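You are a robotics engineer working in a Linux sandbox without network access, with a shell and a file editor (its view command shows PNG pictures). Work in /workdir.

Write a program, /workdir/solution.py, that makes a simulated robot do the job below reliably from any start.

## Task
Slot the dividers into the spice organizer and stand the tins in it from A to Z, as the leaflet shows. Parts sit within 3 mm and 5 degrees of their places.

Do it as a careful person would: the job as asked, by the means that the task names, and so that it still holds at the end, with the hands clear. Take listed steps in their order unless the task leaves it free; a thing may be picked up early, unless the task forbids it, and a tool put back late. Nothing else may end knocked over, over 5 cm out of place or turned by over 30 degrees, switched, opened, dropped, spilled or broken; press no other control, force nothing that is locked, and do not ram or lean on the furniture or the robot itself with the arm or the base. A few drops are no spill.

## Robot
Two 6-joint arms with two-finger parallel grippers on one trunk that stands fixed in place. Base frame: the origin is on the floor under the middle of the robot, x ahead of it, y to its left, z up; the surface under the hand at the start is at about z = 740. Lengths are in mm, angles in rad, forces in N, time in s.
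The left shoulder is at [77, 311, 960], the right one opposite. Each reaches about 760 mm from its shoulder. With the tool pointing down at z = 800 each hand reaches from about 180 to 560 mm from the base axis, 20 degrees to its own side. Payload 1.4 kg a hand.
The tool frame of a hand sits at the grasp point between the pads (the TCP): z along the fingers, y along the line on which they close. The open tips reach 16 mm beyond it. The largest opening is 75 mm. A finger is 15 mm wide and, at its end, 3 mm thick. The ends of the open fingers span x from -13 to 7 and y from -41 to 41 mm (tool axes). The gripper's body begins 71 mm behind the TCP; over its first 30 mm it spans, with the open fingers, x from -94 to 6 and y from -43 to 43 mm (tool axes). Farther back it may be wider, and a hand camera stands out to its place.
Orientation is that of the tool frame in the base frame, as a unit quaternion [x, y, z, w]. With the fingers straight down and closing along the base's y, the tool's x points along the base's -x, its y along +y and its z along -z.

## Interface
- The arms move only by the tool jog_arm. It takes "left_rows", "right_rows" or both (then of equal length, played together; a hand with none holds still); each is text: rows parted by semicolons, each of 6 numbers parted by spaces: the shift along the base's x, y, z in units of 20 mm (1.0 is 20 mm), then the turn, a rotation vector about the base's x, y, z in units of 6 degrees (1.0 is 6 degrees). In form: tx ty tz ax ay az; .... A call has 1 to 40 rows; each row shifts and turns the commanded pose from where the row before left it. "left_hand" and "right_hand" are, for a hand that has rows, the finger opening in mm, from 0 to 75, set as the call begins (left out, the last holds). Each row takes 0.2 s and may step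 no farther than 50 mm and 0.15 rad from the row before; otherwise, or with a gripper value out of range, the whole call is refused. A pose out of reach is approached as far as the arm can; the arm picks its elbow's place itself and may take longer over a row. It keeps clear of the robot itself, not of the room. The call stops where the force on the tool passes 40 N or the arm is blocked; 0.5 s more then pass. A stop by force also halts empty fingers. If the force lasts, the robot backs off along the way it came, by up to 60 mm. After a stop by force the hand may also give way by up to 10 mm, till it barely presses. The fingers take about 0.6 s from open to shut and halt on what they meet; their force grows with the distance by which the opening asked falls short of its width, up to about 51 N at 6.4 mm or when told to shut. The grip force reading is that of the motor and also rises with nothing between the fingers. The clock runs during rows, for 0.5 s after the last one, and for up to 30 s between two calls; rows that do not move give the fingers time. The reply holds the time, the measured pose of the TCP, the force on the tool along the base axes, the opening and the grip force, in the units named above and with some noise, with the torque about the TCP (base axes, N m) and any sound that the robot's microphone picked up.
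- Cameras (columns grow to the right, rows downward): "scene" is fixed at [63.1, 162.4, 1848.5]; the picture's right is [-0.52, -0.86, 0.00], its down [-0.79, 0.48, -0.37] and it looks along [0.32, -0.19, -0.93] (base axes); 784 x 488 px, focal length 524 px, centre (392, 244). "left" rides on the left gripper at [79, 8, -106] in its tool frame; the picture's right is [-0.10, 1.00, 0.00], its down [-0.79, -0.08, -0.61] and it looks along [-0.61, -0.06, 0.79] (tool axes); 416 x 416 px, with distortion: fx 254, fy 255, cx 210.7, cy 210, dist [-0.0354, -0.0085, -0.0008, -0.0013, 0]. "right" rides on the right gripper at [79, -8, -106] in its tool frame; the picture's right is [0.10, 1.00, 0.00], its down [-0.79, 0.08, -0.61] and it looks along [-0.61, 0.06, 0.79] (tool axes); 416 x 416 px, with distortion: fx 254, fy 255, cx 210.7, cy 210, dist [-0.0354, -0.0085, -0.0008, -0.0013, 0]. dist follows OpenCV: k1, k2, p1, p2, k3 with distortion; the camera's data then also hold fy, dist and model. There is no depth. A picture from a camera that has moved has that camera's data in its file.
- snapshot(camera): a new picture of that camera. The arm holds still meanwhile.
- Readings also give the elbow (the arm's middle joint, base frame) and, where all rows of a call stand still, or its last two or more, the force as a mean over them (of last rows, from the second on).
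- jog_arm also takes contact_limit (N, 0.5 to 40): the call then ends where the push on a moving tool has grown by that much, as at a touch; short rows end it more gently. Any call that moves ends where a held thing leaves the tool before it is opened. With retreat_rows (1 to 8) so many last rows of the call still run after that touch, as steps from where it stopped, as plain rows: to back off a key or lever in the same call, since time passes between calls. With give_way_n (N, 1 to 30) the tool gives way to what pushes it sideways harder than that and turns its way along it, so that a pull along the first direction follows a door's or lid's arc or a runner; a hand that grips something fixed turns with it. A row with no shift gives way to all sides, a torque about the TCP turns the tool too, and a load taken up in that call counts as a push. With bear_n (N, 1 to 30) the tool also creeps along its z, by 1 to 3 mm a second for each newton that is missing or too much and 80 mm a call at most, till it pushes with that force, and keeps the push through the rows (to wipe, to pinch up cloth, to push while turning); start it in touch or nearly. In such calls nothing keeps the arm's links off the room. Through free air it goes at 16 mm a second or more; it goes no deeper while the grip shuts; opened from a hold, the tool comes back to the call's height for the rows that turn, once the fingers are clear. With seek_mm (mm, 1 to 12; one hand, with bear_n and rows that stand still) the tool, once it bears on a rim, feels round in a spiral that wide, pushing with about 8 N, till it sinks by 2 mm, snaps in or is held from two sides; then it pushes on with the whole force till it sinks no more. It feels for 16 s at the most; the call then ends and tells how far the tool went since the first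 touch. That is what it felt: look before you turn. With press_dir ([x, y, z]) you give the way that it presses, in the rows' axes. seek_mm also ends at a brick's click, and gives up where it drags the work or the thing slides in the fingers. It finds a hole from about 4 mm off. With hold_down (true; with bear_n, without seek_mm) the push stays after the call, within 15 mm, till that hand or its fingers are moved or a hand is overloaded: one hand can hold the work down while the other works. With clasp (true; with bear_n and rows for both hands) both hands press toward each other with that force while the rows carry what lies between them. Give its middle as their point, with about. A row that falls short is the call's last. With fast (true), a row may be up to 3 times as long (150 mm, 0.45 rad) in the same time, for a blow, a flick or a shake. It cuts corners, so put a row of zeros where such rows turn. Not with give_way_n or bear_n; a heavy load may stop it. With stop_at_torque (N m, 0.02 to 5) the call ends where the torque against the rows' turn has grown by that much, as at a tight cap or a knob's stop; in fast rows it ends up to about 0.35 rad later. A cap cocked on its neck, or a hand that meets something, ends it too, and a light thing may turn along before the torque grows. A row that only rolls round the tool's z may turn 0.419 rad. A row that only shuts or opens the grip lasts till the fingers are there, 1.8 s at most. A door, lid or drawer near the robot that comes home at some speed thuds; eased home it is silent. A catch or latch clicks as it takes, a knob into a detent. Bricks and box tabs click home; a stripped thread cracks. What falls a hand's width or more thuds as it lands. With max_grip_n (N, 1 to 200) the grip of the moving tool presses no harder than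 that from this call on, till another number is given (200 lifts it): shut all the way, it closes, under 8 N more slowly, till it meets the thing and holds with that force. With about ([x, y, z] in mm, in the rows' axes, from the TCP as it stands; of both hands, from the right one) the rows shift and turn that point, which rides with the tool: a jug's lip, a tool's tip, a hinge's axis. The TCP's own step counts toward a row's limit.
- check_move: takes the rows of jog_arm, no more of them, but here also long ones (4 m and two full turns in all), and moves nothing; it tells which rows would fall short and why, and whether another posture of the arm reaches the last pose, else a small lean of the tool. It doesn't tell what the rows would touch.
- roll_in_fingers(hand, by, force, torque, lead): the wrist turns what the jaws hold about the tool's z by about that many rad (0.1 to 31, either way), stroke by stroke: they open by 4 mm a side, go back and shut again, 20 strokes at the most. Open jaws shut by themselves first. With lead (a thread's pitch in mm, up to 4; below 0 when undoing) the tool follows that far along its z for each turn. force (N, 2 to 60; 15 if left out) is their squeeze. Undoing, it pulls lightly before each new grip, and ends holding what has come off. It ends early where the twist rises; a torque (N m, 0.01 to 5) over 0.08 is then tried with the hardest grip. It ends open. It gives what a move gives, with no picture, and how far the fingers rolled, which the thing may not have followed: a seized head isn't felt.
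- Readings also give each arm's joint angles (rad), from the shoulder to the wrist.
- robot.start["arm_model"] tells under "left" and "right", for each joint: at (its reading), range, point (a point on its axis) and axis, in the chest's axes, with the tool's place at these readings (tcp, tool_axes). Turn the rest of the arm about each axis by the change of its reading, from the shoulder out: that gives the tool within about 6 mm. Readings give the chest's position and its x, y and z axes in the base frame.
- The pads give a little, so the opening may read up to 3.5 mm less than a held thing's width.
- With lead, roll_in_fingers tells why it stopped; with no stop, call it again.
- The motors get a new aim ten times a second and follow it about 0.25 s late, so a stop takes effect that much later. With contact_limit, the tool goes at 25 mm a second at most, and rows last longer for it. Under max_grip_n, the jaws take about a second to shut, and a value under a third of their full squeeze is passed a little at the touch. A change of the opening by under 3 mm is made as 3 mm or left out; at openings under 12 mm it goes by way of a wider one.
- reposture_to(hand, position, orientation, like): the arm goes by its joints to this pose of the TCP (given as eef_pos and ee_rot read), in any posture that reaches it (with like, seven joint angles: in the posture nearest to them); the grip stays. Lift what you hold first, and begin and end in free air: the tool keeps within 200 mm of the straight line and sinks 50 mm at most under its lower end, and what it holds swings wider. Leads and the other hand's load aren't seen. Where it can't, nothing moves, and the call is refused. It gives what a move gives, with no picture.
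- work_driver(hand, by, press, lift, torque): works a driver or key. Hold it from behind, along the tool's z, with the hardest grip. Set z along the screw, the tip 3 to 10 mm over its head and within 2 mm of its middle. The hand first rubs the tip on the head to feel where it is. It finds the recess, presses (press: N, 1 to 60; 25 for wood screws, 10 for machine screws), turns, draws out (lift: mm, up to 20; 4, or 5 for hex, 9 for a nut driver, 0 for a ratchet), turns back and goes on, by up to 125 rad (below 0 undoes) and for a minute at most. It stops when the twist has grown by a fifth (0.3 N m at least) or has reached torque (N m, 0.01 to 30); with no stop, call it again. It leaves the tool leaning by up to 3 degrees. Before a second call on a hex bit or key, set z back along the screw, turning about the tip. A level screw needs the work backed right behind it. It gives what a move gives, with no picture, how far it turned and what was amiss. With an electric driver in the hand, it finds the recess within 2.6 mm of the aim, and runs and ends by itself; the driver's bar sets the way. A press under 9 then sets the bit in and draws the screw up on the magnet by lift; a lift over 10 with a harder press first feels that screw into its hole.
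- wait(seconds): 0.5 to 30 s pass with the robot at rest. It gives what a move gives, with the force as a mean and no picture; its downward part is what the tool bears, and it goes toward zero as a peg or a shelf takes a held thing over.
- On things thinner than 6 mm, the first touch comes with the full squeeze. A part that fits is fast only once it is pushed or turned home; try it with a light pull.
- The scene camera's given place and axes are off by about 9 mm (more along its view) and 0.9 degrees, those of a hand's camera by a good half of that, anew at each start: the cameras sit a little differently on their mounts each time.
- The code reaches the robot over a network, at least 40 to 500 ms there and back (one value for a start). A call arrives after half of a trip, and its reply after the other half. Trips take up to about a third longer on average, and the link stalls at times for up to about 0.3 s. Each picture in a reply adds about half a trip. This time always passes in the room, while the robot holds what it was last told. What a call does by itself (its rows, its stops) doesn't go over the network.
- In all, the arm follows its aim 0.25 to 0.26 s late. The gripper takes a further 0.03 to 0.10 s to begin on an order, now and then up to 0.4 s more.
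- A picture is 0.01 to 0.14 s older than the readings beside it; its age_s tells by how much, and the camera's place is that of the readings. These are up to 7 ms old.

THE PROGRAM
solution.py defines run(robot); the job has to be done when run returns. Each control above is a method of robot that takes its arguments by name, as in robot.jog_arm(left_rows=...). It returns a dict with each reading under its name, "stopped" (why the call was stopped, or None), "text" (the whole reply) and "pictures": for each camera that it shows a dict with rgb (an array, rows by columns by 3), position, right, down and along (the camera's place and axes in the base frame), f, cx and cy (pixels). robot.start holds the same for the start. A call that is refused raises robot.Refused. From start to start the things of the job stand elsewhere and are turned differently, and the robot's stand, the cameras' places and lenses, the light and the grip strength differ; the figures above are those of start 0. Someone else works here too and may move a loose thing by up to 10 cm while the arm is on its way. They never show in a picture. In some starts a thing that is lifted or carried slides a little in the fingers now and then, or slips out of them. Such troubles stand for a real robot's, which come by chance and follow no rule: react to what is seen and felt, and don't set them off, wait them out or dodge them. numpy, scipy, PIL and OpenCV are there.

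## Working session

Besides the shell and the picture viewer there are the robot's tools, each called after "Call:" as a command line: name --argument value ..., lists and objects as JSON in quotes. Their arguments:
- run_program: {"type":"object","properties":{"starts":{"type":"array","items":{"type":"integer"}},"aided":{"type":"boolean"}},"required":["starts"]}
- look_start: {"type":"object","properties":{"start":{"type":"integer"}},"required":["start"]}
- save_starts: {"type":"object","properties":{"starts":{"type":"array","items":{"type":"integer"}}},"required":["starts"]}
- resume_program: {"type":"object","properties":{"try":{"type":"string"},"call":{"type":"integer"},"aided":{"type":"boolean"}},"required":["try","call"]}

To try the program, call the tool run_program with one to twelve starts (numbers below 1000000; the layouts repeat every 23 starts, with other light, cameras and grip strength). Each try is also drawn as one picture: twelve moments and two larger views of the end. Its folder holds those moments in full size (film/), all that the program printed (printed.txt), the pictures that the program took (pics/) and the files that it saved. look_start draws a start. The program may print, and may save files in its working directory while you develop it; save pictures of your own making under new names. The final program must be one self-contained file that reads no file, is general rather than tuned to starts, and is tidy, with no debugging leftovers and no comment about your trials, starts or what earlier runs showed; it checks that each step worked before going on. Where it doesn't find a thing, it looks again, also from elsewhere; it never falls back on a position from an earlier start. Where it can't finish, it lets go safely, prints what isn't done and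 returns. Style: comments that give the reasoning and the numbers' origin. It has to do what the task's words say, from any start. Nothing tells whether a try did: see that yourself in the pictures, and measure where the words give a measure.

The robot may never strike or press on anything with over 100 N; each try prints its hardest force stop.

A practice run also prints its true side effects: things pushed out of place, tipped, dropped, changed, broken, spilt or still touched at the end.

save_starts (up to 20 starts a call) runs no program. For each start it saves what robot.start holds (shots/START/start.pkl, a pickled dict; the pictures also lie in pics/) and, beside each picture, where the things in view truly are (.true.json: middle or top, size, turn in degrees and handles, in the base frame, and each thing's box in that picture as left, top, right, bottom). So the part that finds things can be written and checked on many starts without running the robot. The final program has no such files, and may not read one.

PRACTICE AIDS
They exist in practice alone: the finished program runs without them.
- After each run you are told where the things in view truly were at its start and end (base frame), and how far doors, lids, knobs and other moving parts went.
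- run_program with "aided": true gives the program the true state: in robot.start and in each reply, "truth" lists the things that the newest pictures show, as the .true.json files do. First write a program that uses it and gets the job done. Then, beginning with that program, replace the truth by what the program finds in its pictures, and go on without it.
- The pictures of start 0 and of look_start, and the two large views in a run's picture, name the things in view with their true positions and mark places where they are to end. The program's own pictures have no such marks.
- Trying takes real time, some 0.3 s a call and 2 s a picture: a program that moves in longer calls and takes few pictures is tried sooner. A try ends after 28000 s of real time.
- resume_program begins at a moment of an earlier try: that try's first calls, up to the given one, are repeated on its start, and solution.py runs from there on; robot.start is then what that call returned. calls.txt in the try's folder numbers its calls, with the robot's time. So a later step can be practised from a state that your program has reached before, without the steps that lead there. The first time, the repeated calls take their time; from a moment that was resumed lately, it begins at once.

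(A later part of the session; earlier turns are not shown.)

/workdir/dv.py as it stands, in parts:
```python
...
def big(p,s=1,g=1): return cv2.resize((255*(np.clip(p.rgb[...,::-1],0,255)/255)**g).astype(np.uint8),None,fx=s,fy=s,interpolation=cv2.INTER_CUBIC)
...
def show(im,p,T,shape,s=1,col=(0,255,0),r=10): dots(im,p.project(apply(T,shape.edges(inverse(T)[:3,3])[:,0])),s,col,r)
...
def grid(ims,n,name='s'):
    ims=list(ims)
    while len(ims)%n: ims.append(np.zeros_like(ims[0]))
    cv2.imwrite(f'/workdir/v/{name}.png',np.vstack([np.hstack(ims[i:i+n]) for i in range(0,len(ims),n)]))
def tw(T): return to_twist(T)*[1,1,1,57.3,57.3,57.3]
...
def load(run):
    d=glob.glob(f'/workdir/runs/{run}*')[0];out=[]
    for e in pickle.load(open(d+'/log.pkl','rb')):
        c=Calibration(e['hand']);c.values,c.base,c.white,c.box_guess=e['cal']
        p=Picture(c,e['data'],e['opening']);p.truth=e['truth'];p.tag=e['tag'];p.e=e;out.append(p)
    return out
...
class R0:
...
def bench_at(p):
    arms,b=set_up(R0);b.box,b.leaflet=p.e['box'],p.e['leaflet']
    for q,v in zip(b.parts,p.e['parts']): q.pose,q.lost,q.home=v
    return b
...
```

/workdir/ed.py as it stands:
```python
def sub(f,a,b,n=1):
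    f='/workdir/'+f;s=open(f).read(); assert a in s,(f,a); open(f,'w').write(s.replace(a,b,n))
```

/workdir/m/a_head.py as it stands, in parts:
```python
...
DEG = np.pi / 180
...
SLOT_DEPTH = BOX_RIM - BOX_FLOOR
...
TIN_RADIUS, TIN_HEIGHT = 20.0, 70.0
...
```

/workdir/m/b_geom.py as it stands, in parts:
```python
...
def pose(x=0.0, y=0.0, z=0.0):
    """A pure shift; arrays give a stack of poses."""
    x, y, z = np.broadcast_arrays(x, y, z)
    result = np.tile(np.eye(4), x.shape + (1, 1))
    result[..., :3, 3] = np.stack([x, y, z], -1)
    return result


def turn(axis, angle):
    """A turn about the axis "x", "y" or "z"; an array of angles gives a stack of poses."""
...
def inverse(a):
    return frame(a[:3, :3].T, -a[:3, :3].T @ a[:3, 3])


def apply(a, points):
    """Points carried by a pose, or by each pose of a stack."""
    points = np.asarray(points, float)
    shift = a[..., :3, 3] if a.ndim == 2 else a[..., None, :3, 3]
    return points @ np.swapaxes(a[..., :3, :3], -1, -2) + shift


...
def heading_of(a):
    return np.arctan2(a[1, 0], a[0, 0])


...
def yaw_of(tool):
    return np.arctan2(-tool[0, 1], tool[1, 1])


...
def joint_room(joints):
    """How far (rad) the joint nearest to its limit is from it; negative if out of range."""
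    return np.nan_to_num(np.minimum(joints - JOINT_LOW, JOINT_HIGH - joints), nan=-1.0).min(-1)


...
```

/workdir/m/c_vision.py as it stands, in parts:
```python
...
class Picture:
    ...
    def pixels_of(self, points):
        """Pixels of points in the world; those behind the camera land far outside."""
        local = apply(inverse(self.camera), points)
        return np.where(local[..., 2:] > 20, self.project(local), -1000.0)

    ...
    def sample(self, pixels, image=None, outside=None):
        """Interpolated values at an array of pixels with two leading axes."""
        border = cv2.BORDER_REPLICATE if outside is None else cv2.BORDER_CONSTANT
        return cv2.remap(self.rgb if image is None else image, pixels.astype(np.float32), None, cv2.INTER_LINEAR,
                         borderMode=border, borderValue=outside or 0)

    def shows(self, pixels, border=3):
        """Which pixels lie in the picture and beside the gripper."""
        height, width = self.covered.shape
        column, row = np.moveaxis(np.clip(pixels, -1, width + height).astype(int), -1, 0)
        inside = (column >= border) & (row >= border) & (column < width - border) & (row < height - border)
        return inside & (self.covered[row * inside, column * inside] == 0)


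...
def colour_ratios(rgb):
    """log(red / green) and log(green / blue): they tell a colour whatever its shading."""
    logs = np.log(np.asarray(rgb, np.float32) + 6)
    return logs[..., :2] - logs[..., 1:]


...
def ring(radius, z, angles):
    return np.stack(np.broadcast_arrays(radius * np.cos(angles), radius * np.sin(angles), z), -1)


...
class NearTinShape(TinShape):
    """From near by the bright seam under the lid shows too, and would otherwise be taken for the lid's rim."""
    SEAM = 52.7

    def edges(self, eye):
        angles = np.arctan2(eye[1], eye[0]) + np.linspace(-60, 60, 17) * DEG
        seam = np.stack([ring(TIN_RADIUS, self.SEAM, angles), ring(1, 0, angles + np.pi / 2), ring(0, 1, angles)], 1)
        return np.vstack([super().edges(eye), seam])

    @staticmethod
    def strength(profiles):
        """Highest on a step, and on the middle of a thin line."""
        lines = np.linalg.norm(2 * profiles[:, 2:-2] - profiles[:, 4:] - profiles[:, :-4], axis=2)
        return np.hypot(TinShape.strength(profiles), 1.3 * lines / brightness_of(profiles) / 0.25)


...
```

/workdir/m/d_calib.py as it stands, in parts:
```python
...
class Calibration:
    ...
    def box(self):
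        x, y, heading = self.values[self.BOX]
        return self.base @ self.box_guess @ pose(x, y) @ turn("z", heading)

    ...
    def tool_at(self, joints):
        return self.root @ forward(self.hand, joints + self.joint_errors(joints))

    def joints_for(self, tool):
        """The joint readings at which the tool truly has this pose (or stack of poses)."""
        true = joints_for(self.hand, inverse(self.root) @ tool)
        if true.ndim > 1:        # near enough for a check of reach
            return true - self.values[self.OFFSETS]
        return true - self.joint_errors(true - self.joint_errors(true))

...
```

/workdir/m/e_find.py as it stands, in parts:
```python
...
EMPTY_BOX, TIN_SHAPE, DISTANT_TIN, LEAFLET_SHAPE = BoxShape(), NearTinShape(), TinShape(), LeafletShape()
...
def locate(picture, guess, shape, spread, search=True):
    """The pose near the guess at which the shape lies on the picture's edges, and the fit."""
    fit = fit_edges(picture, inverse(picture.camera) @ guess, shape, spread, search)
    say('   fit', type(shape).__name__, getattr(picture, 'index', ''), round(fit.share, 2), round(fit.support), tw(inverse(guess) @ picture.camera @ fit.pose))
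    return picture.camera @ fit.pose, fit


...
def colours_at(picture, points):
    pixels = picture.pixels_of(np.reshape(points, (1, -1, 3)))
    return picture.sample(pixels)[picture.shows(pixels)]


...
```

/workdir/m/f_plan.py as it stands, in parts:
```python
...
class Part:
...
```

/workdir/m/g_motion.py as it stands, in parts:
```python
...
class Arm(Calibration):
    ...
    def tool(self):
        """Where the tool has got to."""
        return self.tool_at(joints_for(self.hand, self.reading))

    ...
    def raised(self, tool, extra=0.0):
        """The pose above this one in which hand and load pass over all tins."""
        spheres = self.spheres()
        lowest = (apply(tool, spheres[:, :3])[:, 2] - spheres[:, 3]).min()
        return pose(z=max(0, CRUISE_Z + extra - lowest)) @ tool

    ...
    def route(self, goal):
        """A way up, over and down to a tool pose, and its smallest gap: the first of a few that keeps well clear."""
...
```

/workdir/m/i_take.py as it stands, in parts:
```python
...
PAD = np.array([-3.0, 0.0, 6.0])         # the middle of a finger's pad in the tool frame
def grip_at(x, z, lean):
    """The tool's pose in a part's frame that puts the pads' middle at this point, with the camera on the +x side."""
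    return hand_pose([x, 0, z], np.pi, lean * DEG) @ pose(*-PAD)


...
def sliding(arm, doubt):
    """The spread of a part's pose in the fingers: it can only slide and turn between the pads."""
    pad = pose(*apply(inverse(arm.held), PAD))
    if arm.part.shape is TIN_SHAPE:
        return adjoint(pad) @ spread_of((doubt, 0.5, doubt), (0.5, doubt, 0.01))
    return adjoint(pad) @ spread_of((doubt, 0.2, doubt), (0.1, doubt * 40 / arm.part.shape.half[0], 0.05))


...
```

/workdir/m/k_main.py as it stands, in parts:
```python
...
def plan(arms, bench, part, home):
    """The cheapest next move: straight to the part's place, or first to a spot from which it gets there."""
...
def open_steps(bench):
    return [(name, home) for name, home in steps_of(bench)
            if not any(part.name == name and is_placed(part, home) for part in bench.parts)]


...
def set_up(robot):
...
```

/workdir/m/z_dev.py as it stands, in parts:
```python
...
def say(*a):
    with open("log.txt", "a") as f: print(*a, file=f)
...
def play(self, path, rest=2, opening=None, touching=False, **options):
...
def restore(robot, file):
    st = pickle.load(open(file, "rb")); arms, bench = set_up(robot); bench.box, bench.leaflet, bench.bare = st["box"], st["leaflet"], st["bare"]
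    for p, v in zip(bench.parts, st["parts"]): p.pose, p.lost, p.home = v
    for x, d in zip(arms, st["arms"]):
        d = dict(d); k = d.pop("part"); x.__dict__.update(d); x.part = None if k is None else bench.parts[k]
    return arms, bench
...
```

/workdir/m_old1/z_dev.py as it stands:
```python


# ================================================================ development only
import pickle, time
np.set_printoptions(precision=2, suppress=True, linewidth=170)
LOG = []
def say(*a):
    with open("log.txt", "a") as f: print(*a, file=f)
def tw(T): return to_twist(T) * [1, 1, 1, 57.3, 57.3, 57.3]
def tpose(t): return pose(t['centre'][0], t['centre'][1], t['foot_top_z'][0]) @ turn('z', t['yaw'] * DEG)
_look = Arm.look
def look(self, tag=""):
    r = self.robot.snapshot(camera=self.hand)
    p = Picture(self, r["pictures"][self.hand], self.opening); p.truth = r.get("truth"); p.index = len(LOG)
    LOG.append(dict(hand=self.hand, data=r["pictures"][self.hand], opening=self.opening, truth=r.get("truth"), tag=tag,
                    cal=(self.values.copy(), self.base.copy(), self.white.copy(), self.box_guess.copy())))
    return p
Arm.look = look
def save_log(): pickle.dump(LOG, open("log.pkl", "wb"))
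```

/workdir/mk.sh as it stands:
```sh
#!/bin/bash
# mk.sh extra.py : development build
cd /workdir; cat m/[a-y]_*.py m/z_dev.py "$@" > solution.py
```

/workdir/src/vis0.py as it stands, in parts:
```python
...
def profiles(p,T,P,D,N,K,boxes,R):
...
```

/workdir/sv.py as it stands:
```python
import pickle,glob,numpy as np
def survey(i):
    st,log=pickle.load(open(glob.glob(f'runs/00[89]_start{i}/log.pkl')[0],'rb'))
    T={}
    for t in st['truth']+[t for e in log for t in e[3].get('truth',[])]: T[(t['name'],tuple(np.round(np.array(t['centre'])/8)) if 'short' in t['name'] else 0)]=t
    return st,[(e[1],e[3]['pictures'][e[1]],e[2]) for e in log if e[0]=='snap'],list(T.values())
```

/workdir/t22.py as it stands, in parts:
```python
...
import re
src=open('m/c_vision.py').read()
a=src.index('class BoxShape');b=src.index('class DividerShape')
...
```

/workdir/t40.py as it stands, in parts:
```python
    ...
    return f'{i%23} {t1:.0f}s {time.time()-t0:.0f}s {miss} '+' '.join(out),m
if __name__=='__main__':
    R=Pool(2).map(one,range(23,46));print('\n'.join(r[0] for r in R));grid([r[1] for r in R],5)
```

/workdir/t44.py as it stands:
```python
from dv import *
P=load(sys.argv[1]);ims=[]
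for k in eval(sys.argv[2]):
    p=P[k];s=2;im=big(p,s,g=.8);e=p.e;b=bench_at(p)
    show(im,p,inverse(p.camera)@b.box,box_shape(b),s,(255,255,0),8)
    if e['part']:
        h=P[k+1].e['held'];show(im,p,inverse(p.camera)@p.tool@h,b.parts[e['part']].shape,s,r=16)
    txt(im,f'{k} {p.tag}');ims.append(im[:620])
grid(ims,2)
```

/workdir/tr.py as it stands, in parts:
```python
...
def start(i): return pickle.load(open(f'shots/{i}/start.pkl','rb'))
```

```bash
cd /workdir && cat > x9.py <<'E'
import glob
def main(robot):
    robot.n=90
    arms,bench=restore(robot,glob.glob('/workdir/runs/032_start7/cp90.pkl')[0])
    name,home=open_steps(bench)[0]
    part=min([p for p in bench.parts if p.name==name], key=lambda part: (part.home is not None, part.lost or False, part.lost or part.pose[0, 3]))
    mv=plan(arms,bench,part,home);arm=mv.arm
    path,gap=arm.route(arm.raised(mv.start@mv.grip));say('gap',gap)
    for j in path: T=arm.tool_at(j);say(T[:3,3],round(yaw_of(T)/DEG),round(np.arccos(-T[2,2])/DEG), (T@arm.mount)[:3,3])
    for k in range(0,len(path),6):
        arm.play(path[k:k+6],rest=0,opening=20,touching=True)
        r=robot.snapshot(camera='scene');say(k,[t['centre'] for t in r['truth'] if 'fennel' in t['name']],arm.tool[:3,3])
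E
./mk.sh x9.py
```

```text
(no output)
```

Call:
resume_program --try "032_start7" --call 90 --aided true

```text
start 7: the program ran to its end; ended at 236 s after 8 calls; force stops 0; side effects: none; picture: runs/033_start7/film.png
truly, at the start (base frame, mm): spice organizer middle [459.0, -194.0, 764.0], turned -91.0 degrees; short divider middle [267.0, -504.0, 764.0], turned -88.0 degrees; short divider middle [303.0, -503.0, 764.0], turned -88.0 degrees; short divider middle [339.0, -502.0, 764.0], turned -88.0 degrees; short divider middle [375.0, -501.0, 764.0], turned -88.0 degrees; short divider middle [411.0, -499.0, 764.0], turned -88.0 degrees; long divider middle [412.0, -607.0, 764.0], turned 2.0 degrees; anise tin middle [346.0, -64.0, 775.0], turned -178.0 degrees; basil tin middle [271.0, -56.0, 775.0], turned 83.0 degrees; chili tin middle [275.0, -358.0, 775.0], turned -121.0 degrees; dill tin middle [428.0, 184.0, 779.0], turned 0.0 degrees; fennel tin middle [475.0, -440.0, 779.0], turned -56.0 degrees; ginger tin middle [449.0, 332.0, 775.0], turned 24.0 degrees; mace tin middle [305.0, -165.0, 775.0], turned 137.0 degrees; nutmeg tin middle [249.0, -293.0, 775.0], turned 87.0 degrees; oregano tin middle [235.0, -132.0, 775.0], turned 25.0 degrees
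truly, at the end (base frame, mm): spice organizer middle [459.0, -194.0, 764.0], turned -91.0 degrees; short divider middle [462.0, -84.0, 769.0], turned -2.0 degrees; short divider middle [303.0, -503.0, 764.0], turned -88.0 degrees; short divider middle [339.0, -502.0, 764.0], turned -88.0 degrees; short divider middle [375.0, -501.0, 764.0], turned -88.0 degrees; short divider middle [411.0, -499.0, 764.0], turned -88.0 degrees; long divider middle [412.0, -607.0, 764.0], turned 2.0 degrees; anise tin middle [346.0, -64.0, 775.0], turned -178.0 degrees; basil tin middle [271.0, -56.0, 775.0], turned 83.0 degrees; chili tin middle [275.0, -358.0, 775.0], turned -121.0 degrees; dill tin middle [428.0, 184.0, 779.0], turned 0.0 degrees; fennel tin middle [511.0, -540.0, 764.0], turned 14.0 degrees; ginger tin middle [449.0, 332.0, 775.0], turned 24.0 degrees; mace tin middle [305.0, -165.0, 775.0], turned 137.0 degrees; nutmeg tin middle [249.0, -293.0, 775.0], turned 87.0 degrees; oregano tin middle [235.0, -132.0, 775.0], turned 25.0 degrees
```

```bash
cd /workdir && grep -v "fit\|PLAN" runs/033_start7/log.txt | cut -c1-150; ls runs/033_start7/pics | tail -5
```

```text
gap 43.853578788316526
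[464.53 -84.3  855.47] -2 8 [364.83 -87.   954.14]
[467.05 -93.01 855.94] -4 9 [367.29 -93.24 954.57]
[ 469.73 -103.23  856.46] -5 9 [ 369.98 -100.56  955.07]
[ 472.75 -116.33  857.1 ] -7 9 [ 373.13 -109.96  955.67]
[ 476.   -133.41  857.89] -10 9 [ 376.75 -122.24  956.41]
[ 479.01 -155.22  858.82] -14 9 [ 380.57 -137.95  957.28]
[ 481.01 -181.97  859.85] -18 9 [ 384.07 -157.27  958.22]
[ 480.95 -213.31  860.89] -23 9 [ 386.51 -179.99  959.14]
[ 477.79 -248.26  861.84] -29 9 [ 387.11 -205.45  959.95]
[ 470.7  -285.31  862.59] -35 9 [ 385.21 -232.58  960.52]
[ 459.34 -322.59  863.02] -42 9 [ 380.48 -260.07  960.76]
[ 443.98 -358.19  863.09] -49 9 [ 373.01 -286.55  960.62]
[ 425.55 -390.44  862.78] -55 9 [ 363.33 -310.81  960.08]
[ 405.39 -418.23  862.12] -62 9 [ 352.28 -332.    959.21]
[ 385.01 -441.04  861.22] -68 10 [ 340.8  -349.69  958.09]
[ 365.78 -458.94  860.18] -73 10 [ 329.8  -363.86  956.86]
[ 348.73 -472.44  859.13] -77 10 [ 319.94 -374.77  955.63]
[ 334.45 -482.29  858.14] -80 10 [ 311.63 -382.92  954.51]
[ 323.02 -489.3   857.3 ] -83 10 [ 304.96 -388.85  953.55]
[ 314.13 -494.26  856.6 ] -85 10 [ 299.75 -393.13  952.76]
[ 307.11 -497.88  856.02] -87 10 [ 295.63 -396.31  952.12]
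[ 301.08 -500.8   855.51] -88 10 [ 292.08 -398.92  951.55]
[ 301.08 -500.8   855.51] -88 10 [ 292.08 -398.92  951.55]
0 [[475.0, -440.0, 779.0]] [ 477.28 -157.1   859.33]
6 [[498.0, -505.0, 783.0]] [ 444.7  -361.43  861.77]
12 [[511.0, -540.0, 764.0]] [ 333.59 -482.49  856.51]
18 [[511.0, -540.0, 764.0]] [ 301.12 -500.53  854.28]
116_scene.png
118_scene.json
118_scene.png
120_scene.json
120_scene.png
```

```bash
cd /workdir && python3 -c "
import cv2,glob,numpy as np
fs=sorted(glob.glob('runs/033_start7/pics/*_scene.png'))[-4:];print(fs)
ims=[cv2.resize(cv2.imread(f)[0:260,420:760],None,fx=2,fy=2,interpolation=cv2.INTER_CUBIC) for f in fs]
cv2.imwrite('v/s.png',np.vstack([np.hstack(ims[:2]),np.hstack(ims[2:])]))"
```

```text
['runs/033_start7/pics/114_scene.png', 'runs/033_start7/pics/116_scene.png', 'runs/033_start7/pics/118_scene.png', 'runs/033_start7/pics/120_scene.png']
```

View /workdir/v/s.png

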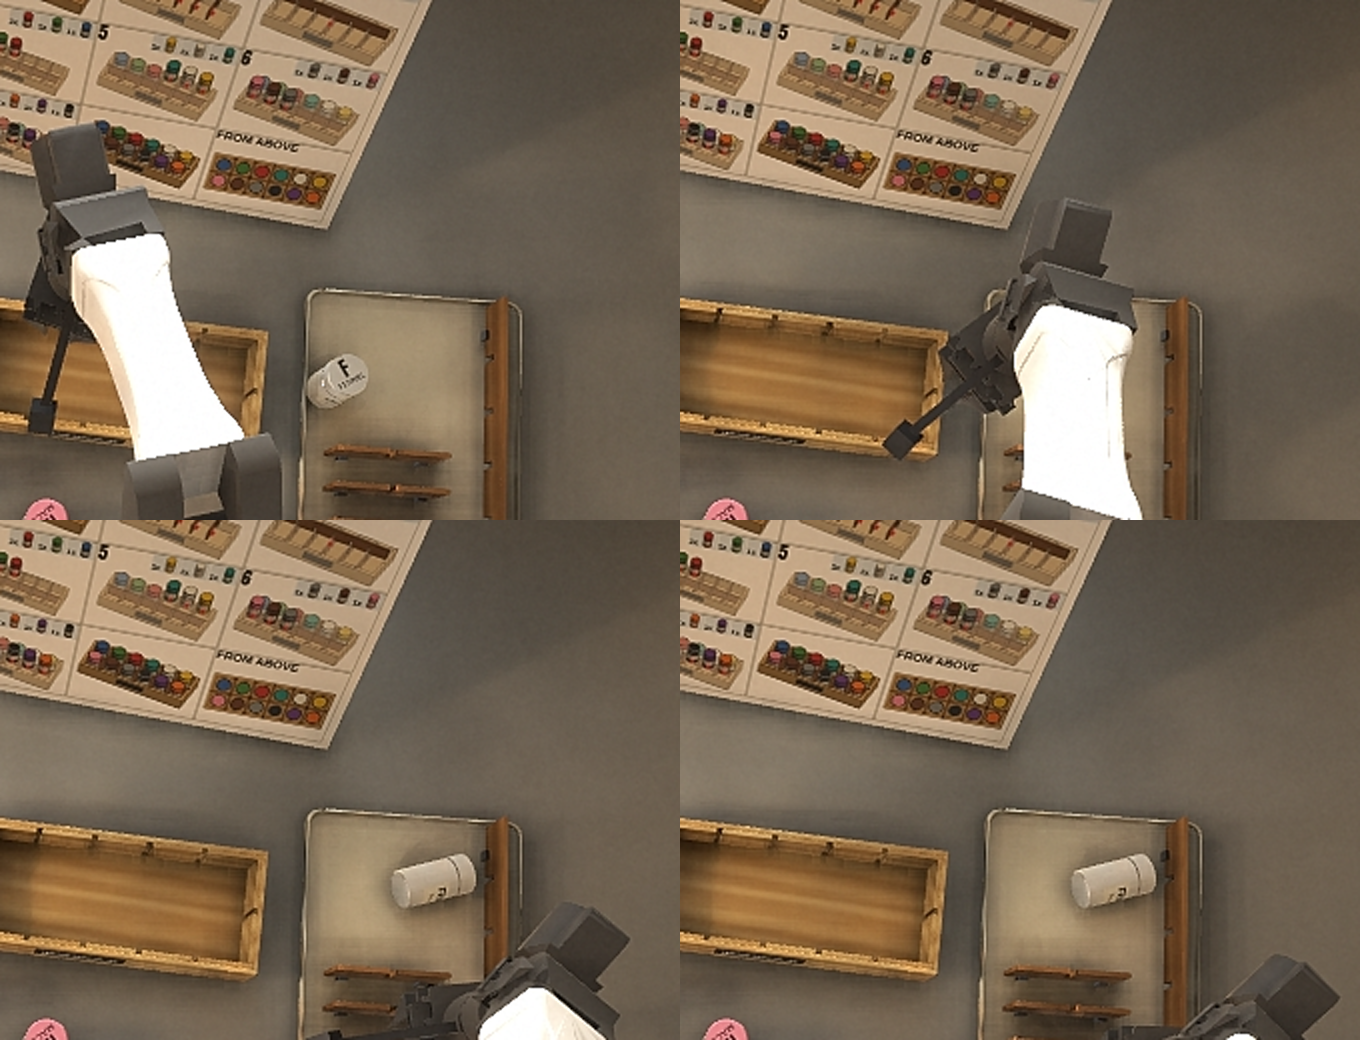

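```bash
cd /workdir && cat > t52.py <<'E'
from dv import *
P=load('032_start3');p=P[-1];b=bench_at(p)
st=pickle.load(open(sorted(glob.glob('runs/032_start3/cp*.pkl'),key=lambda f:int(f.split('cp')[-1][:-4]))[-1],'rb'))
arms,_=set_up(R0)
for a,d in zip(arms,st['arms']):
    d=dict(d);d.pop('part');a.__dict__.update(d);a.bench=b
print(b.leaflet[:3,3],heading_of(b.leaflet)/DEG)
name,home=open_steps(b)[0];print(name,(b.box@home)[:3,3])
for h,ln in (('right',30),):
    a=arms[1];grip=grip_at(0,25,ln)
    for yaw in (0,np.pi):
        T=b.box@home@turn('z',yaw)@pose(z=SLOT_DEPTH+18)@grip
        a.part=b.parts[1];a.held=inverse(grip)
        print(T[:3,3],yaw_of(T)/DEG,[joint_room(a.joints_for(pose(z=z)@T)[None]) for z in (0,20,40,60)],a.raised(T)[2,3]-T[2,3])
E
python3 t52.py; grep -E "PLAN|watch|RESULT" runs/032_start3/log.txt | head; tail -32 runs/032_start3/moves.txt | head -16 | cut -c1-100
```

```text
[757.52 -14.8  740.  ] -0.04460981026190881
short divider [556.6   19.06 748.8 ]
[562.15  18.33 835.7 ] 172.47435297308857 [array([-1.]), array([-1.]), array([-1.]), array([-1.])] 31.799999999999955
[551.05  19.8  835.7 ] -7.525647026911415 [array([0.23]), array([0.09]), array([-1.]), array([-1.])] 31.799999999999955
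PLAN short divider right lean 0 x 0.0 cost 8.5 [ 360. -145.] [ 374.54 -326.26]
PLAN short divider left lean 20 x 0.0 cost 1.9 True [ 359.89 -145.02]
watch 82 82 38 287
RESULT short divider 0 True
PLAN short divider right lean 30 x 0.0 cost 3.0 True [ 409.74 -327.1 ]
PLAN short divider right lean 30 x 0.0 cost 1.9 True [ 409.93 -326.19]
PLAN short divider right lean 30 x 0.0 cost 1.9 True [ 409.93 -326.19]
PLAN short divider right lean 30 x 0.0 cost 1.9 True [ 409.93 -326.19]
PLAN short divider right lean 30 x 0.0 cost 1.9 True [ 409.93 -326.19]
PLAN short divider right lean 30 x 0.0 cost 1.9 True [ 409.93 -326.19]
#98 240 l push_home 5 T lag [-0.6  0.4 -0.6] 0.3 F [ 1.4 -0.7 -0.2] w 4.3  
#99 242 l push_home 6 T lag [-0.3  0.3  4.9] 0.3 F [-0.1 -0.9  6.2] w 4.3  
#102 244 l let_go 2  lag [0.2 0.  0.7] 0.1 F [ 1.2 -0.3  1.6] w 4.3  
#103 246 l let_go 0  lag [-0.1  0.4 -0.5] 0.2 F [ 0.8 -1.1  0.1] w 14.3  
#104 249 l rise 8  lag [-0.7  0.8 -2.7] 0.4 F [ 2.7 -0.4 -1. ] w 14.3  
#106 259 r travel 40  lag [-0.8  2.7 -1.7] 0.5 F [1.9 0.4 0.6] w 20.5  
#108 262 r take 4  lag [ 0.8 -1.2  1.9] 0.4 F [-0.5 -0.1  1.2] w 20.5  
#109 264 r take 5  lag [-0.4  0.5 -0.4] 0.3 F [-0.1 -0.4  1.2] w 20.5  
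#111 266 r take 0  lag [ 0.5 -0.3 -0.5] 0.5 F [-1.3 -0.2  0.6] w 4.3  
#112 268 r take 5 T lag [-0.8 -0.6 -1.1] 0.1 F [-0.3  0.1 -1.7] w 4.3  
#113 270 r rise 7  lag [-1.4 -0.   0.6] 0.1 F [ 0.4  0.  -0.7] w 4.3  
#114 277 l travel 28  lag [2.4 0.5 2.1] 0.7 F [1.4 1.  1.1] w 14.3  
#115 279 l rise 1  lag [-0.1 -0.   0. ] 0.0 F [ 1.7  1.  -0.4] w 14.3  
#116 280 r rise 1  lag [0.3 0.1 0.4] 0.1 F [ 0.6 -1.1 -1. ] w 4.3  
#117 281 l rise 1  lag [-0.  -0.1 -0.1] 0.0 F [1.2 0.9 1.1] w 14.3  
#118 283 r rise 1  lag [-0.  0. -0.] 0.0 F [-0.1  0.4 -0.7] w 4.3  
```

```bash
cd /workdir && cat > t53.py <<'E'
from dv import *
class A: pass
for run,ks in (('032_start0',(117,124,127,132)),('032_start7',(104,110,121,128,135))):
  P=load(run)
  for k in ks:
    p=P[k];a=A();a.held=p.e['held'] if k!=127 else P[124].e['held'];a.part=Part('t',TIN_SHAPE);t0=time.time();out=[]
    for down in (0,7,14,21):
      for tilt in (0,):
        g=pose(z=-down)
        f,fit=locate(p,p.tool@a.held@g,TIN_SHAPE,sliding(a,3.5))
        pad=pose(*apply(inverse(a.held),PAD))
        out.append(f"{fit.share:.2f}/{fit.support:.0f} {tw(inverse(p.tool@a.held@pad)@f@pad)[[0,2,4]].round(1)}")
    print(run,k,p.tag,round(time.time()-t0,1),*out,sep=' | ')
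E
python3 t53.py
```

```text
032_start0 | 117 | gauge_tin<stand_in | 0.1 | 0.55/35 [1.9 0.8 1.2] | 0.50/32 [ 0.4  0.6 -0.9] | 0.31/24 [  1.1 -16.5  -2.7] | 0.33/26 [  0.8 -16.5  -3. ]
032_start0 | 124 | gauge_tin<stand_in | 0.1 | 0.38/23 [ 5.9  0.1 -4.1] | 0.45/40 [ -1.  -19.4  -1.1] | 0.44/39 [ -1.8 -19.8  -1.7] | 0.45/40 [ -2.  -19.9  -1.7]
032_start0 | 127 | gauge_tin<stand_in | 0.1 | 0.31/19 [ 4.1 -0.4 -5.5] | 0.36/32 [  0.5 -17.9  -7.1] | 0.44/39 [ -0.  -18.1  -7.3] | 0.42/37 [ -0.5 -18.3  -7.6]
032_start0 | 132 | gauge_tin<stand_in | 0.1 | 0.75/54 [-1.2 -0.8 -0.8] | 0.74/53 [-1.4 -1.2 -0.9] | 0.73/54 [-1.6 -1.4 -0.7] | 0.38/33 [ -2.1 -17.4   4.7]
032_start7 | 104 | gauge_tin<stand_in | 0.1 | 0.62/48 [-1.6 -0.2 -0.8] | 0.44/37 [ 1.8 -9.2  8.7] | 0.41/36 [ -1.8 -13.8   8.1] | 0.41/36 [ -4.7 -17.3   7.3]
032_start7 | 110 | gauge_tin<stand_in | 0.1 | 0.50/35 [-1.1  1.2 -0.5] | 0.51/37 [-1.3  1.  -0.5] | 0.33/27 [ -1.2 -13.    7.3] | 0.29/25 [ -2.6 -14.5   7.6]
032_start7 | 121 | gauge_tin<stand_in | 0.1 | 0.39/30 [ 3.  -5.3  5.1] | 0.41/32 [ 1.5 -6.8  6.1] | 0.41/32 [ 0.6 -7.6  6.3] | 0.31/29 [  1.9 -21.4   6.8]
032_start7 | 128 | gauge_tin<stand_in | 0.1 | 0.42/32 [-1.8  2.4 -0.7] | 0.42/31 [-2.2  2.1 -0.8] | 0.17/15 [ -2.4 -10.3   7.6] | 0.23/23 [  2.4 -23.9  -1.5]
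032_start7 | 135 | gauge_tin<stand_in | 0.1 | 0.65/49 [-1.3 -0.5 -0.7] | 0.68/51 [-1.6 -0.9 -0.8] | 0.42/37 [  2.2 -17.3  10.8] | 0.40/37 [  0.5 -21.5   8.4]
```

```bash
cd /workdir && python3 t44.py 032_start7 '(121,128,122,131)'
```

```text
(no output)
```

View /workdir/v/s.png

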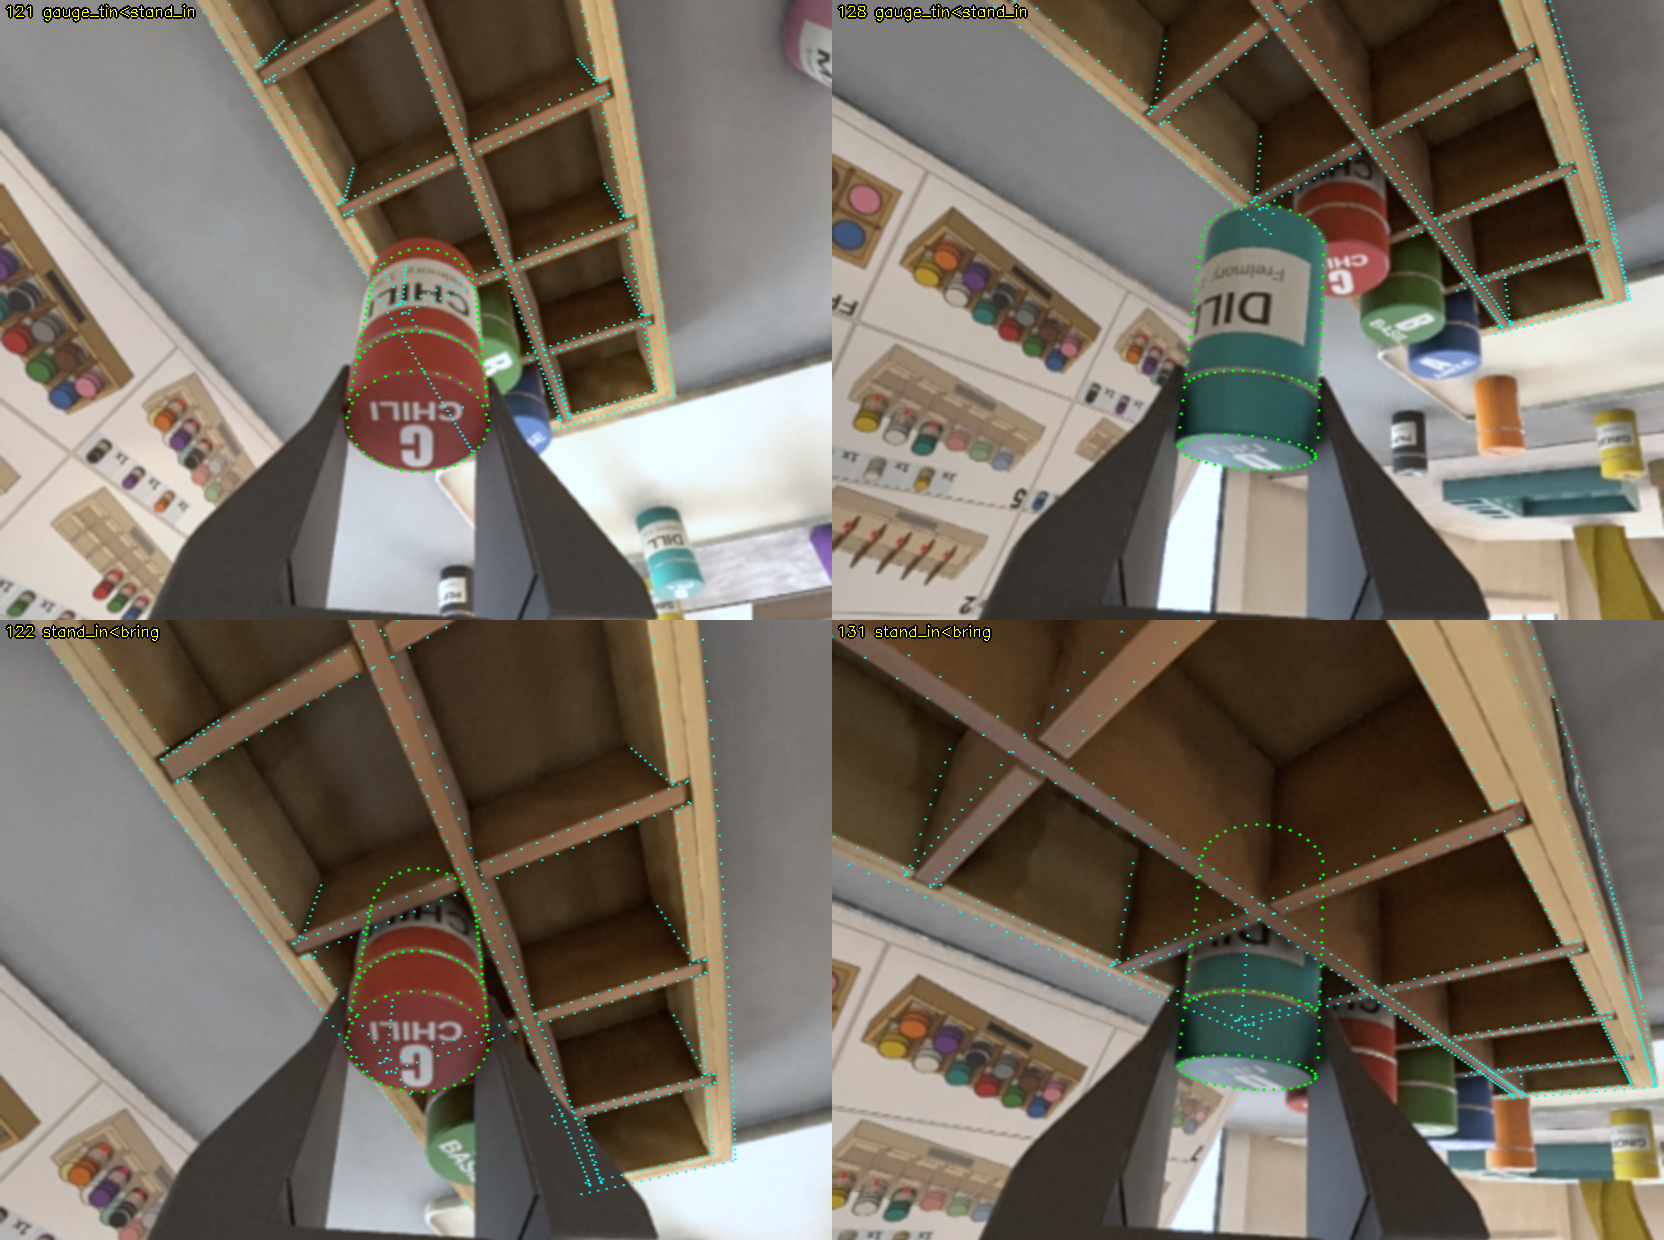

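```bash
cd /workdir && cat > t54.py <<'E'
from dv import *
class A: pass
def side_colour(picture, place):
    eye = apply(inverse(place), picture.camera[:3, 3])
    band = ring(TIN_RADIUS, np.array([48, 57, 60, 63, 66])[:, None], np.arctan2(eye[1], eye[0]) + np.linspace(-1, 1, 11))
    side = colours_at(picture, apply(place, band))
    return np.median(side,0)
class Painted(NearTinShape):
    def __init__(s,c): s.c=c
    def strength(s,profiles):
        inner=np.concatenate([profiles[:,7:],profiles[:,-1:].repeat(3,1)],1)
        d=np.linalg.norm(colour_ratios(inner)-colour_ratios(s.c),axis=-1)/(0.12+0.3*np.linalg.norm(colour_ratios(s.c)))
        b=np.log((inner.mean(-1)+10)/(s.c.mean()+10))/0.7
        return np.minimum(super().strength(profiles),1.5)*(0.15+0.85*np.exp(-0.5*(d*d+b*b)))
if __name__=='__main__':
 for run,ks in (('032_start0',(117,124,127,132)),('032_start7',(104,110,121,128,135))):
  P=load(run)
  for k in ks:
    p=P[k];a=A();a.held=p.e['held'] if k!=127 else P[124].e['held'];a.part=Part('t',TIN_SHAPE);t0=time.time();out=[]
    for down in (0,7,14,21):
        g=p.tool@a.held@pose(z=-down)
        f,fit=locate(p,g,Painted(side_colour(p,g)),sliding(a,3))
        pad=pose(*apply(inverse(a.held),PAD))
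        out.append(f"{fit.share:.2f}/{fit.support:.0f} {tw(inverse(p.tool@a.held@pad)@f@pad)[[0,2,4]].round(1)}")
    print(run,k,round(time.time()-t0,1),*out,sep=' | ')
E
python3 t54.py
```

```text
032_start0 | 117 | 0.1 | 0.39/26 [-2.   0.1 -2.2] | 0.38/25 [-0.6  0.1 -3. ] | 0.35/27 [ -1.6 -16.7  -0.3] | 0.30/28 [ -2.2 -17.2  -1. ]
032_start0 | 124 | 0.1 | 0.24/14 [ 4.6  0.5 -6. ] | 0.23/20 [  1.8 -19.    0.5] | 0.35/31 [ -2.6 -21.   -1.7] | 0.29/27 [ -5.4 -22.   -2.4]
032_start0 | 127 | 0.1 | 0.21/13 [ 6.   0.5 -7. ] | 0.31/28 [ -3.  -19.3  -5.7] | 0.27/25 [ -3.  -20.2  -6.9] | 0.32/29 [ -2.8 -20.1  -7.2]
032_start0 | 132 | 0.1 | 0.48/35 [-1.7 -1.3 -0.2] | 0.42/32 [-4.  -7.3 -0.3] | 0.45/36 [-5.  -9.2 -1.2] | 0.44/38 [ -2.2 -18.1   4.8]
032_start7 | 104 | 0.1 | 0.34/26 [-2.1 -0.2  0. ] | 0.39/30 [-1.4  0.2  0.7] | 0.36/31 [ -2.2 -14.6   8.3] | 0.34/31 [ -7.7 -21.    7.4]
032_start7 | 110 | 0.1 | 0.38/27 [-2.1 -0.5 -0.8] | 0.37/27 [-1.9 -0.5 -1. ] | 0.21/18 [ -3.2 -15.5   7.2] | 0.26/23 [ -6.3 -19.4   6.4]
032_start7 | 121 | 0.1 | 0.36/28 [ 3.6 -5.3 -0.6] | 0.39/31 [ 3.4 -5.7 -0.9] | 0.35/29 [ -1.5 -12.6  -2.8] | 0.25/23 [  1.7 -23.5   6.5]
032_start7 | 128 | 0.1 | 0.28/20 [-2.4  2.8 -1. ] | 0.26/21 [-0.1 -7.   0.9] | 0.14/12 [-1.4 -9.2 -0.8] | 0.11/11 [  2.8 -25.2   1.6]
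032_start7 | 135 | 0.1 | 0.34/26 [-1.8 -1.1  0.2] | 0.33/26 [-2.4 -4.4 -1.4] | 0.31/26 [ -1.6 -12.9   3.7] | 0.18/17 [  1.1 -23.9   2. ]
```

```bash
cd /workdir && cat > t55.py <<'E'
from dv import *
class A: pass
SKIN = ring(TIN_RADIUS, np.arange(1.5, 69, 1.5)[:, None], np.linspace(-70, 70, 15) * DEG)
def skin_of(picture, places):
    pixels = picture.pixels_of(apply(places, SKIN.reshape(-1, 3)))
    logs = np.log(picture.sample(pixels) + 10)
    logs[~picture.shows(pixels)] = np.nan
    return logs.reshape(len(places), *SKIN.shape)
def slid(picture, place, pad, skin):
    random = np.random.default_rng(0)
    draws = np.vstack([np.zeros(3), random.normal((0, -6, 0), (4, 9, 6), (400, 3))])
    for _ in range(5):
        x, z, tilt = draws.T
        places = place @ pad @ pose(x, 0, z) @ turn("y", tilt * DEG) @ inverse(pad)
        change = skin_of(picture, places) - skin
        hidden=np.isnan(change[...,0]);change=np.nan_to_num(change)
        change -= np.median(change.mean(-1, keepdims=True), 1, keepdims=True)
        grey=change.mean(-1,keepdims=True)
        miss=1-np.exp(-(grey[...,0]/0.35)**2-((change-grey)**2).sum(-1)/0.2**2)
        cost=(miss*~hidden).sum((1,2))/(~hidden).sum((1,2))+0.003*np.sqrt(1+((draws/[1.5,2,2])**2).sum(1))
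        order=np.argsort(cost);best = draws[order[:20]];c0=cost[0] if _==0 else c0
        draws = np.vstack([best, best[random.integers(0, 20, 150)] + random.normal(size=(150, 20)) @ (best-best.mean(0)) / 6])
    return places[order[0]],best[0],cost[order[0]],c0
if __name__=='__main__':
 ims=[]
 for run,ks in (('032_start0',((116,117),(123,124),(123,127),(131,132))),('032_start7',[(k-1,k) for k in (104,110,121,128,135)])):
  P=load(run)
  for g,k in ks:
    p=P[k];a=A();a.held=P[g+1].e['held'];a.part=Part('t',TIN_SHAPE);t0=time.time();out=[]
    skin=skin_of(P[g],P[g+1].e['parts'][p.e['part']][0][None])[0]
    pad=pose(*apply(inverse(a.held),PAD))
    f,b,c,c0=slid(p,p.tool@a.held,pad,skin)
    f2,fit=locate(p,f,TIN_SHAPE,sliding(a,1.2),search=False)
    print(run,k,round(time.time()-t0,1),b.round(1),round(c,2),round(c0,2),f"{fit.share:.2f}/{fit.support:.0f} {tw(inverse(p.tool@a.held@pad)@f2@pad)[[0,2,4]].round(1)}",sep=' | ')
    im=big(p,2,g=.8);show(im,p,inverse(p.camera)@f,TIN_SHAPE,2,r=16);show(im,p,inverse(p.camera)@f2,TIN_SHAPE,2,(0,0,255),r=12);ims.append(im[120:540,270:570])
 grid(ims,5)
E
python3 t55.py
```

```text
032_start0 | 117 | 0.2 | [ 0.6  0.4 -0.3] | 0.28 | 0.29 | 0.51/32 [ 0.7  0.6 -0.3]
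032_start0 | 124 | 0.2 | [ -3.3 -20.9  -1.2] | 0.42 | 0.67 | 0.41/37 [ -3.  -20.4  -2.1]
032_start0 | 127 | 0.2 | [  3.2 -16.4  -3.7] | 0.37 | 0.67 | 0.35/30 [  3.6 -15.9  -4.3]
032_start0 | 132 | 0.1 | [  2.5 -43.1  14.3] | 0.59 | 0.76 | 0.36/35 [  2.5 -43.2  14.7]
032_start7 | 104 | 0.1 | [-0.6 -0.2  0.7] | 0.22 | 0.25 | 0.64/50 [-1.4 -0.  -0.5]
032_start7 | 110 | 0.1 | [-0.3  1.8 -0.2] | 0.47 | 0.5 | 0.49/35 [-0.7  1.5 -0.3]
032_start7 | 121 | 0.1 | [4.  5.4 2.1] | 0.5 | 0.53 | 0.25/17 [4.3 5.6 2.1]
032_start7 | 128 | 0.1 | [2.9 5.3 2. ] | 0.34 | 0.52 | 0.30/22 [3.4 5.4 1.9]
032_start7 | 135 | 0.1 | [ 5.7 -3.9 -4.5] | 0.75 | 0.9 | 0.12/10 [ 5.7 -3.9 -4.3]
```

View /workdir/v/s.png

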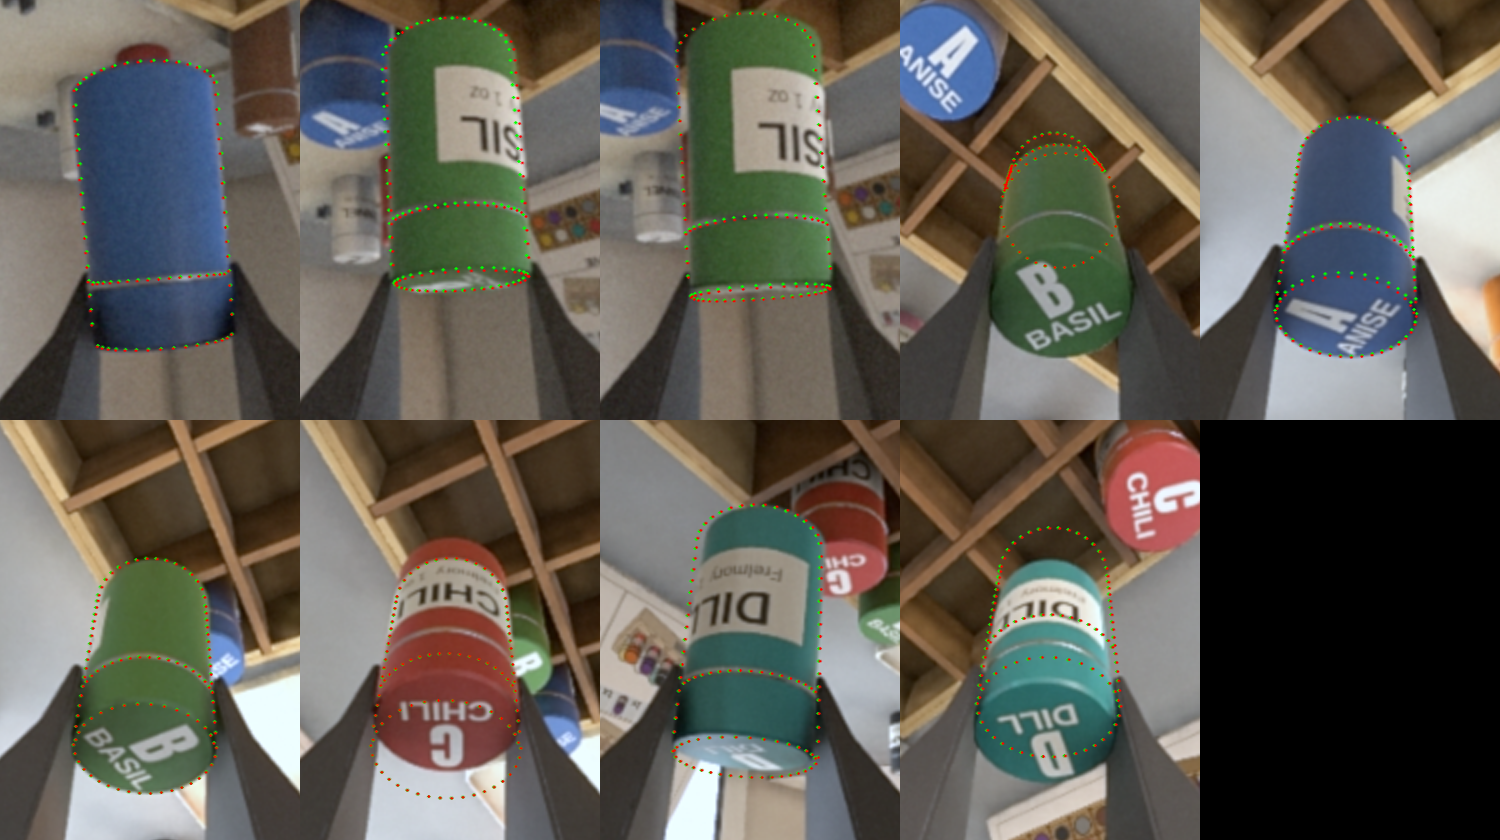

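```bash
cd /workdir && cat > t56.py <<'E'
from dv import *
class A: pass
ims=[]
for run,ks in (('032_start0',((124,-20),)),('032_start7',((128,0),(135,0),(104,0),(110,0)))):
  P=load(run)
  for k,d in ks:
    p=P[k];a=A();a.held=p.e['held'];a.part=Part('t',TIN_SHAPE)
    f,fit=locate(p,p.tool@a.held@pose(z=d),TIN_SHAPE,sliding(a,2))
    zs=np.arange(-4,74,.25);S=ring(TIN_RADIUS,zs[:,None],np.linspace(-75,75,200)*DEG)
    im=p.sample(p.pixels_of(apply(f,S.reshape(-1,3))).reshape(len(zs),-1,2))
    g=np.percentile(im.mean(2)[:,30:170],85,axis=1);d=np.gradient(g)
    print(k,zs[np.argmax(d*(zs>5)*(zs<25))],zs[np.argmin(d*(zs>35)*(zs<49))])
    ims.append(np.clip(im[::-1,:,::-1],0,255).astype(np.uint8))
grid(ims,5)
E
python3 t56.py
```

```text
124 15.25 41.25
128 16.0 42.25
135 15.75 41.75
104 15.25 41.5
110 17.25 41.5
```

```bash
cd /workdir && cat > e1.py <<'E'
from ed import sub
sub('m/c_vision.py','''    """From near by the bright seam under the lid shows too, and would otherwise be taken for the lid's rim."""
    SEAM = 52.7

    def edges(self, eye):
        angles = np.arctan2(eye[1], eye[0]) + np.linspace(-60, 60, 17) * DEG
        seam = np.stack([ring(TIN_RADIUS, self.SEAM, angles), ring(1, 0, angles + np.pi / 2), ring(0, 1, angles)], 1)
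        return np.vstack([super().edges(eye), seam])
''','''    """From near by the seam under the lid and the label's edges show too, and would otherwise be taken for rims."""
    RINGS = ((52.7, 17), (41.7, 9), (15.6, 9))       # the height and the number of samples of each

    def edges(self, eye):
        samples = [super().edges(eye)]
        for z, count in self.RINGS:
            angles = np.arctan2(eye[1], eye[0]) + np.linspace(-60, 60, count) * DEG
            samples.append(np.stack([ring(TIN_RADIUS, z, angles), ring(1, 0, angles + np.pi / 2), ring(0, 1, angles)], 1))
        return np.vstack(samples)
''')
E
python3 e1.py; python3 t53.py; cat t47.py
```

```text
032_start0 | 117 | gauge_tin<stand_in | 0.1 | 0.42/35 [-1.1  0.3 -3.4] | 0.40/32 [ 0.7  0.6 -0.4] | 0.26/28 [ -1.5 -15.1   0.3] | 0.28/30 [ -2.6 -15.9   2. ]
032_start0 | 124 | gauge_tin<stand_in | 0.1 | 0.33/31 [ 1.5 -3.  -2.5] | 0.42/45 [  1.9 -17.9   0.6] | 0.41/44 [ -1.4 -19.7  -1.4] | 0.44/48 [ -1.6 -20.1  -0.7]
032_start0 | 127 | gauge_tin<stand_in | 0.1 | 0.27/21 [ 4.  -0.4 -5.8] | 0.37/40 [  1.1 -17.8  -7. ] | 0.41/44 [  0.3 -18.   -7.1] | 0.42/45 [ -0.3 -18.5  -6.5]
032_start0 | 132 | gauge_tin<stand_in | 0.1 | 0.61/55 [-1.3 -0.9 -0.7] | 0.60/54 [-1.3 -1.1 -0.8] | 0.59/54 [-1.5 -1.3 -0.7] | 0.28/30 [ -1.3 -16.7   3.7]
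032_start7 | 104 | gauge_tin<stand_in | 0.1 | 0.52/50 [-1.7 -0.2 -0.9] | 0.38/38 [ 1.9 -9.1  8.7] | 0.36/38 [ -1.9 -13.9   8.1] | 0.33/36 [ -2.3 -17.8   1.4]
032_start7 | 110 | gauge_tin<stand_in | 0.1 | 0.43/39 [-1.1  1.2 -0.5] | 0.26/26 [  0.4 -11.5   6.6] | 0.27/27 [ -0.4 -12.4   6.5] | 0.23/24 [ -3.2 -18.9   1.5]
032_start7 | 121 | gauge_tin<stand_in | 0.1 | 0.37/35 [ 2.4 -5.9  5.7] | 0.71/68 [ 5.2 -3.1  0.1] | 0.31/33 [  4.8 -16.7   7.3] | 0.33/36 [  1.  -22.7   6.7]
032_start7 | 128 | gauge_tin<stand_in | 0.1 | 0.44/41 [-2.1  2.3 -0.7] | 0.42/39 [-2.4  2.1 -0.8] | 0.16/17 [ -3.  -10.7   7.6] | 0.21/25 [  2.2 -24.   -1.4]
032_start7 | 135 | gauge_tin<stand_in | 0.1 | 0.66/61 [-1.4 -0.6 -0.8] | 0.65/61 [-1.6 -0.9 -0.8] | 0.35/38 [  2.  -16.7  10.5] | 0.35/38 [  0.1 -22.    9.9]
from dv import *
P=load('031');O=pose(408.3,-142.6,740)@turn('z',98.65*DEG);D=[]
for k in (33,38,43,48,53,58,63,34,39,44,49,54,59,64):
    p=P[k];b=bench_at(p);t=[t for t in p.truth if 'anise' in t['name']][0]
    box,fit=locate(p,b.box,box_shape(b),spread_of((3,3,3),(1,1,1)));p.develop();D.append((k,p,b,box,apply(inverse(O),t['centre']),p.tool@P[k+1].e['held']))
for S in (51,52,53,54,55,56):
    NearTinShape.SEAM=S;out=[];sh=[]
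    for k,p,b,box,tr,T in D:
        T2,f=locate(p,T,Partly(NearTinShape(),box_shape(b).blocks,inverse(box)@T),adjoint(pose(z=58))@spread_of((4,.5,4),(.5,2,.01)))
        err=(box[:3,:3]@(apply(inverse(box)@T2,[0,0,35])-tr));ray=apply(T2,[0,0,35])-p.camera[:3,3]
        out.append(err@ray/np.linalg.norm(ray));sh.append(f.share)
    print(S,np.round(out,1),np.mean(sh).round(2),round(sh[0],2))
```

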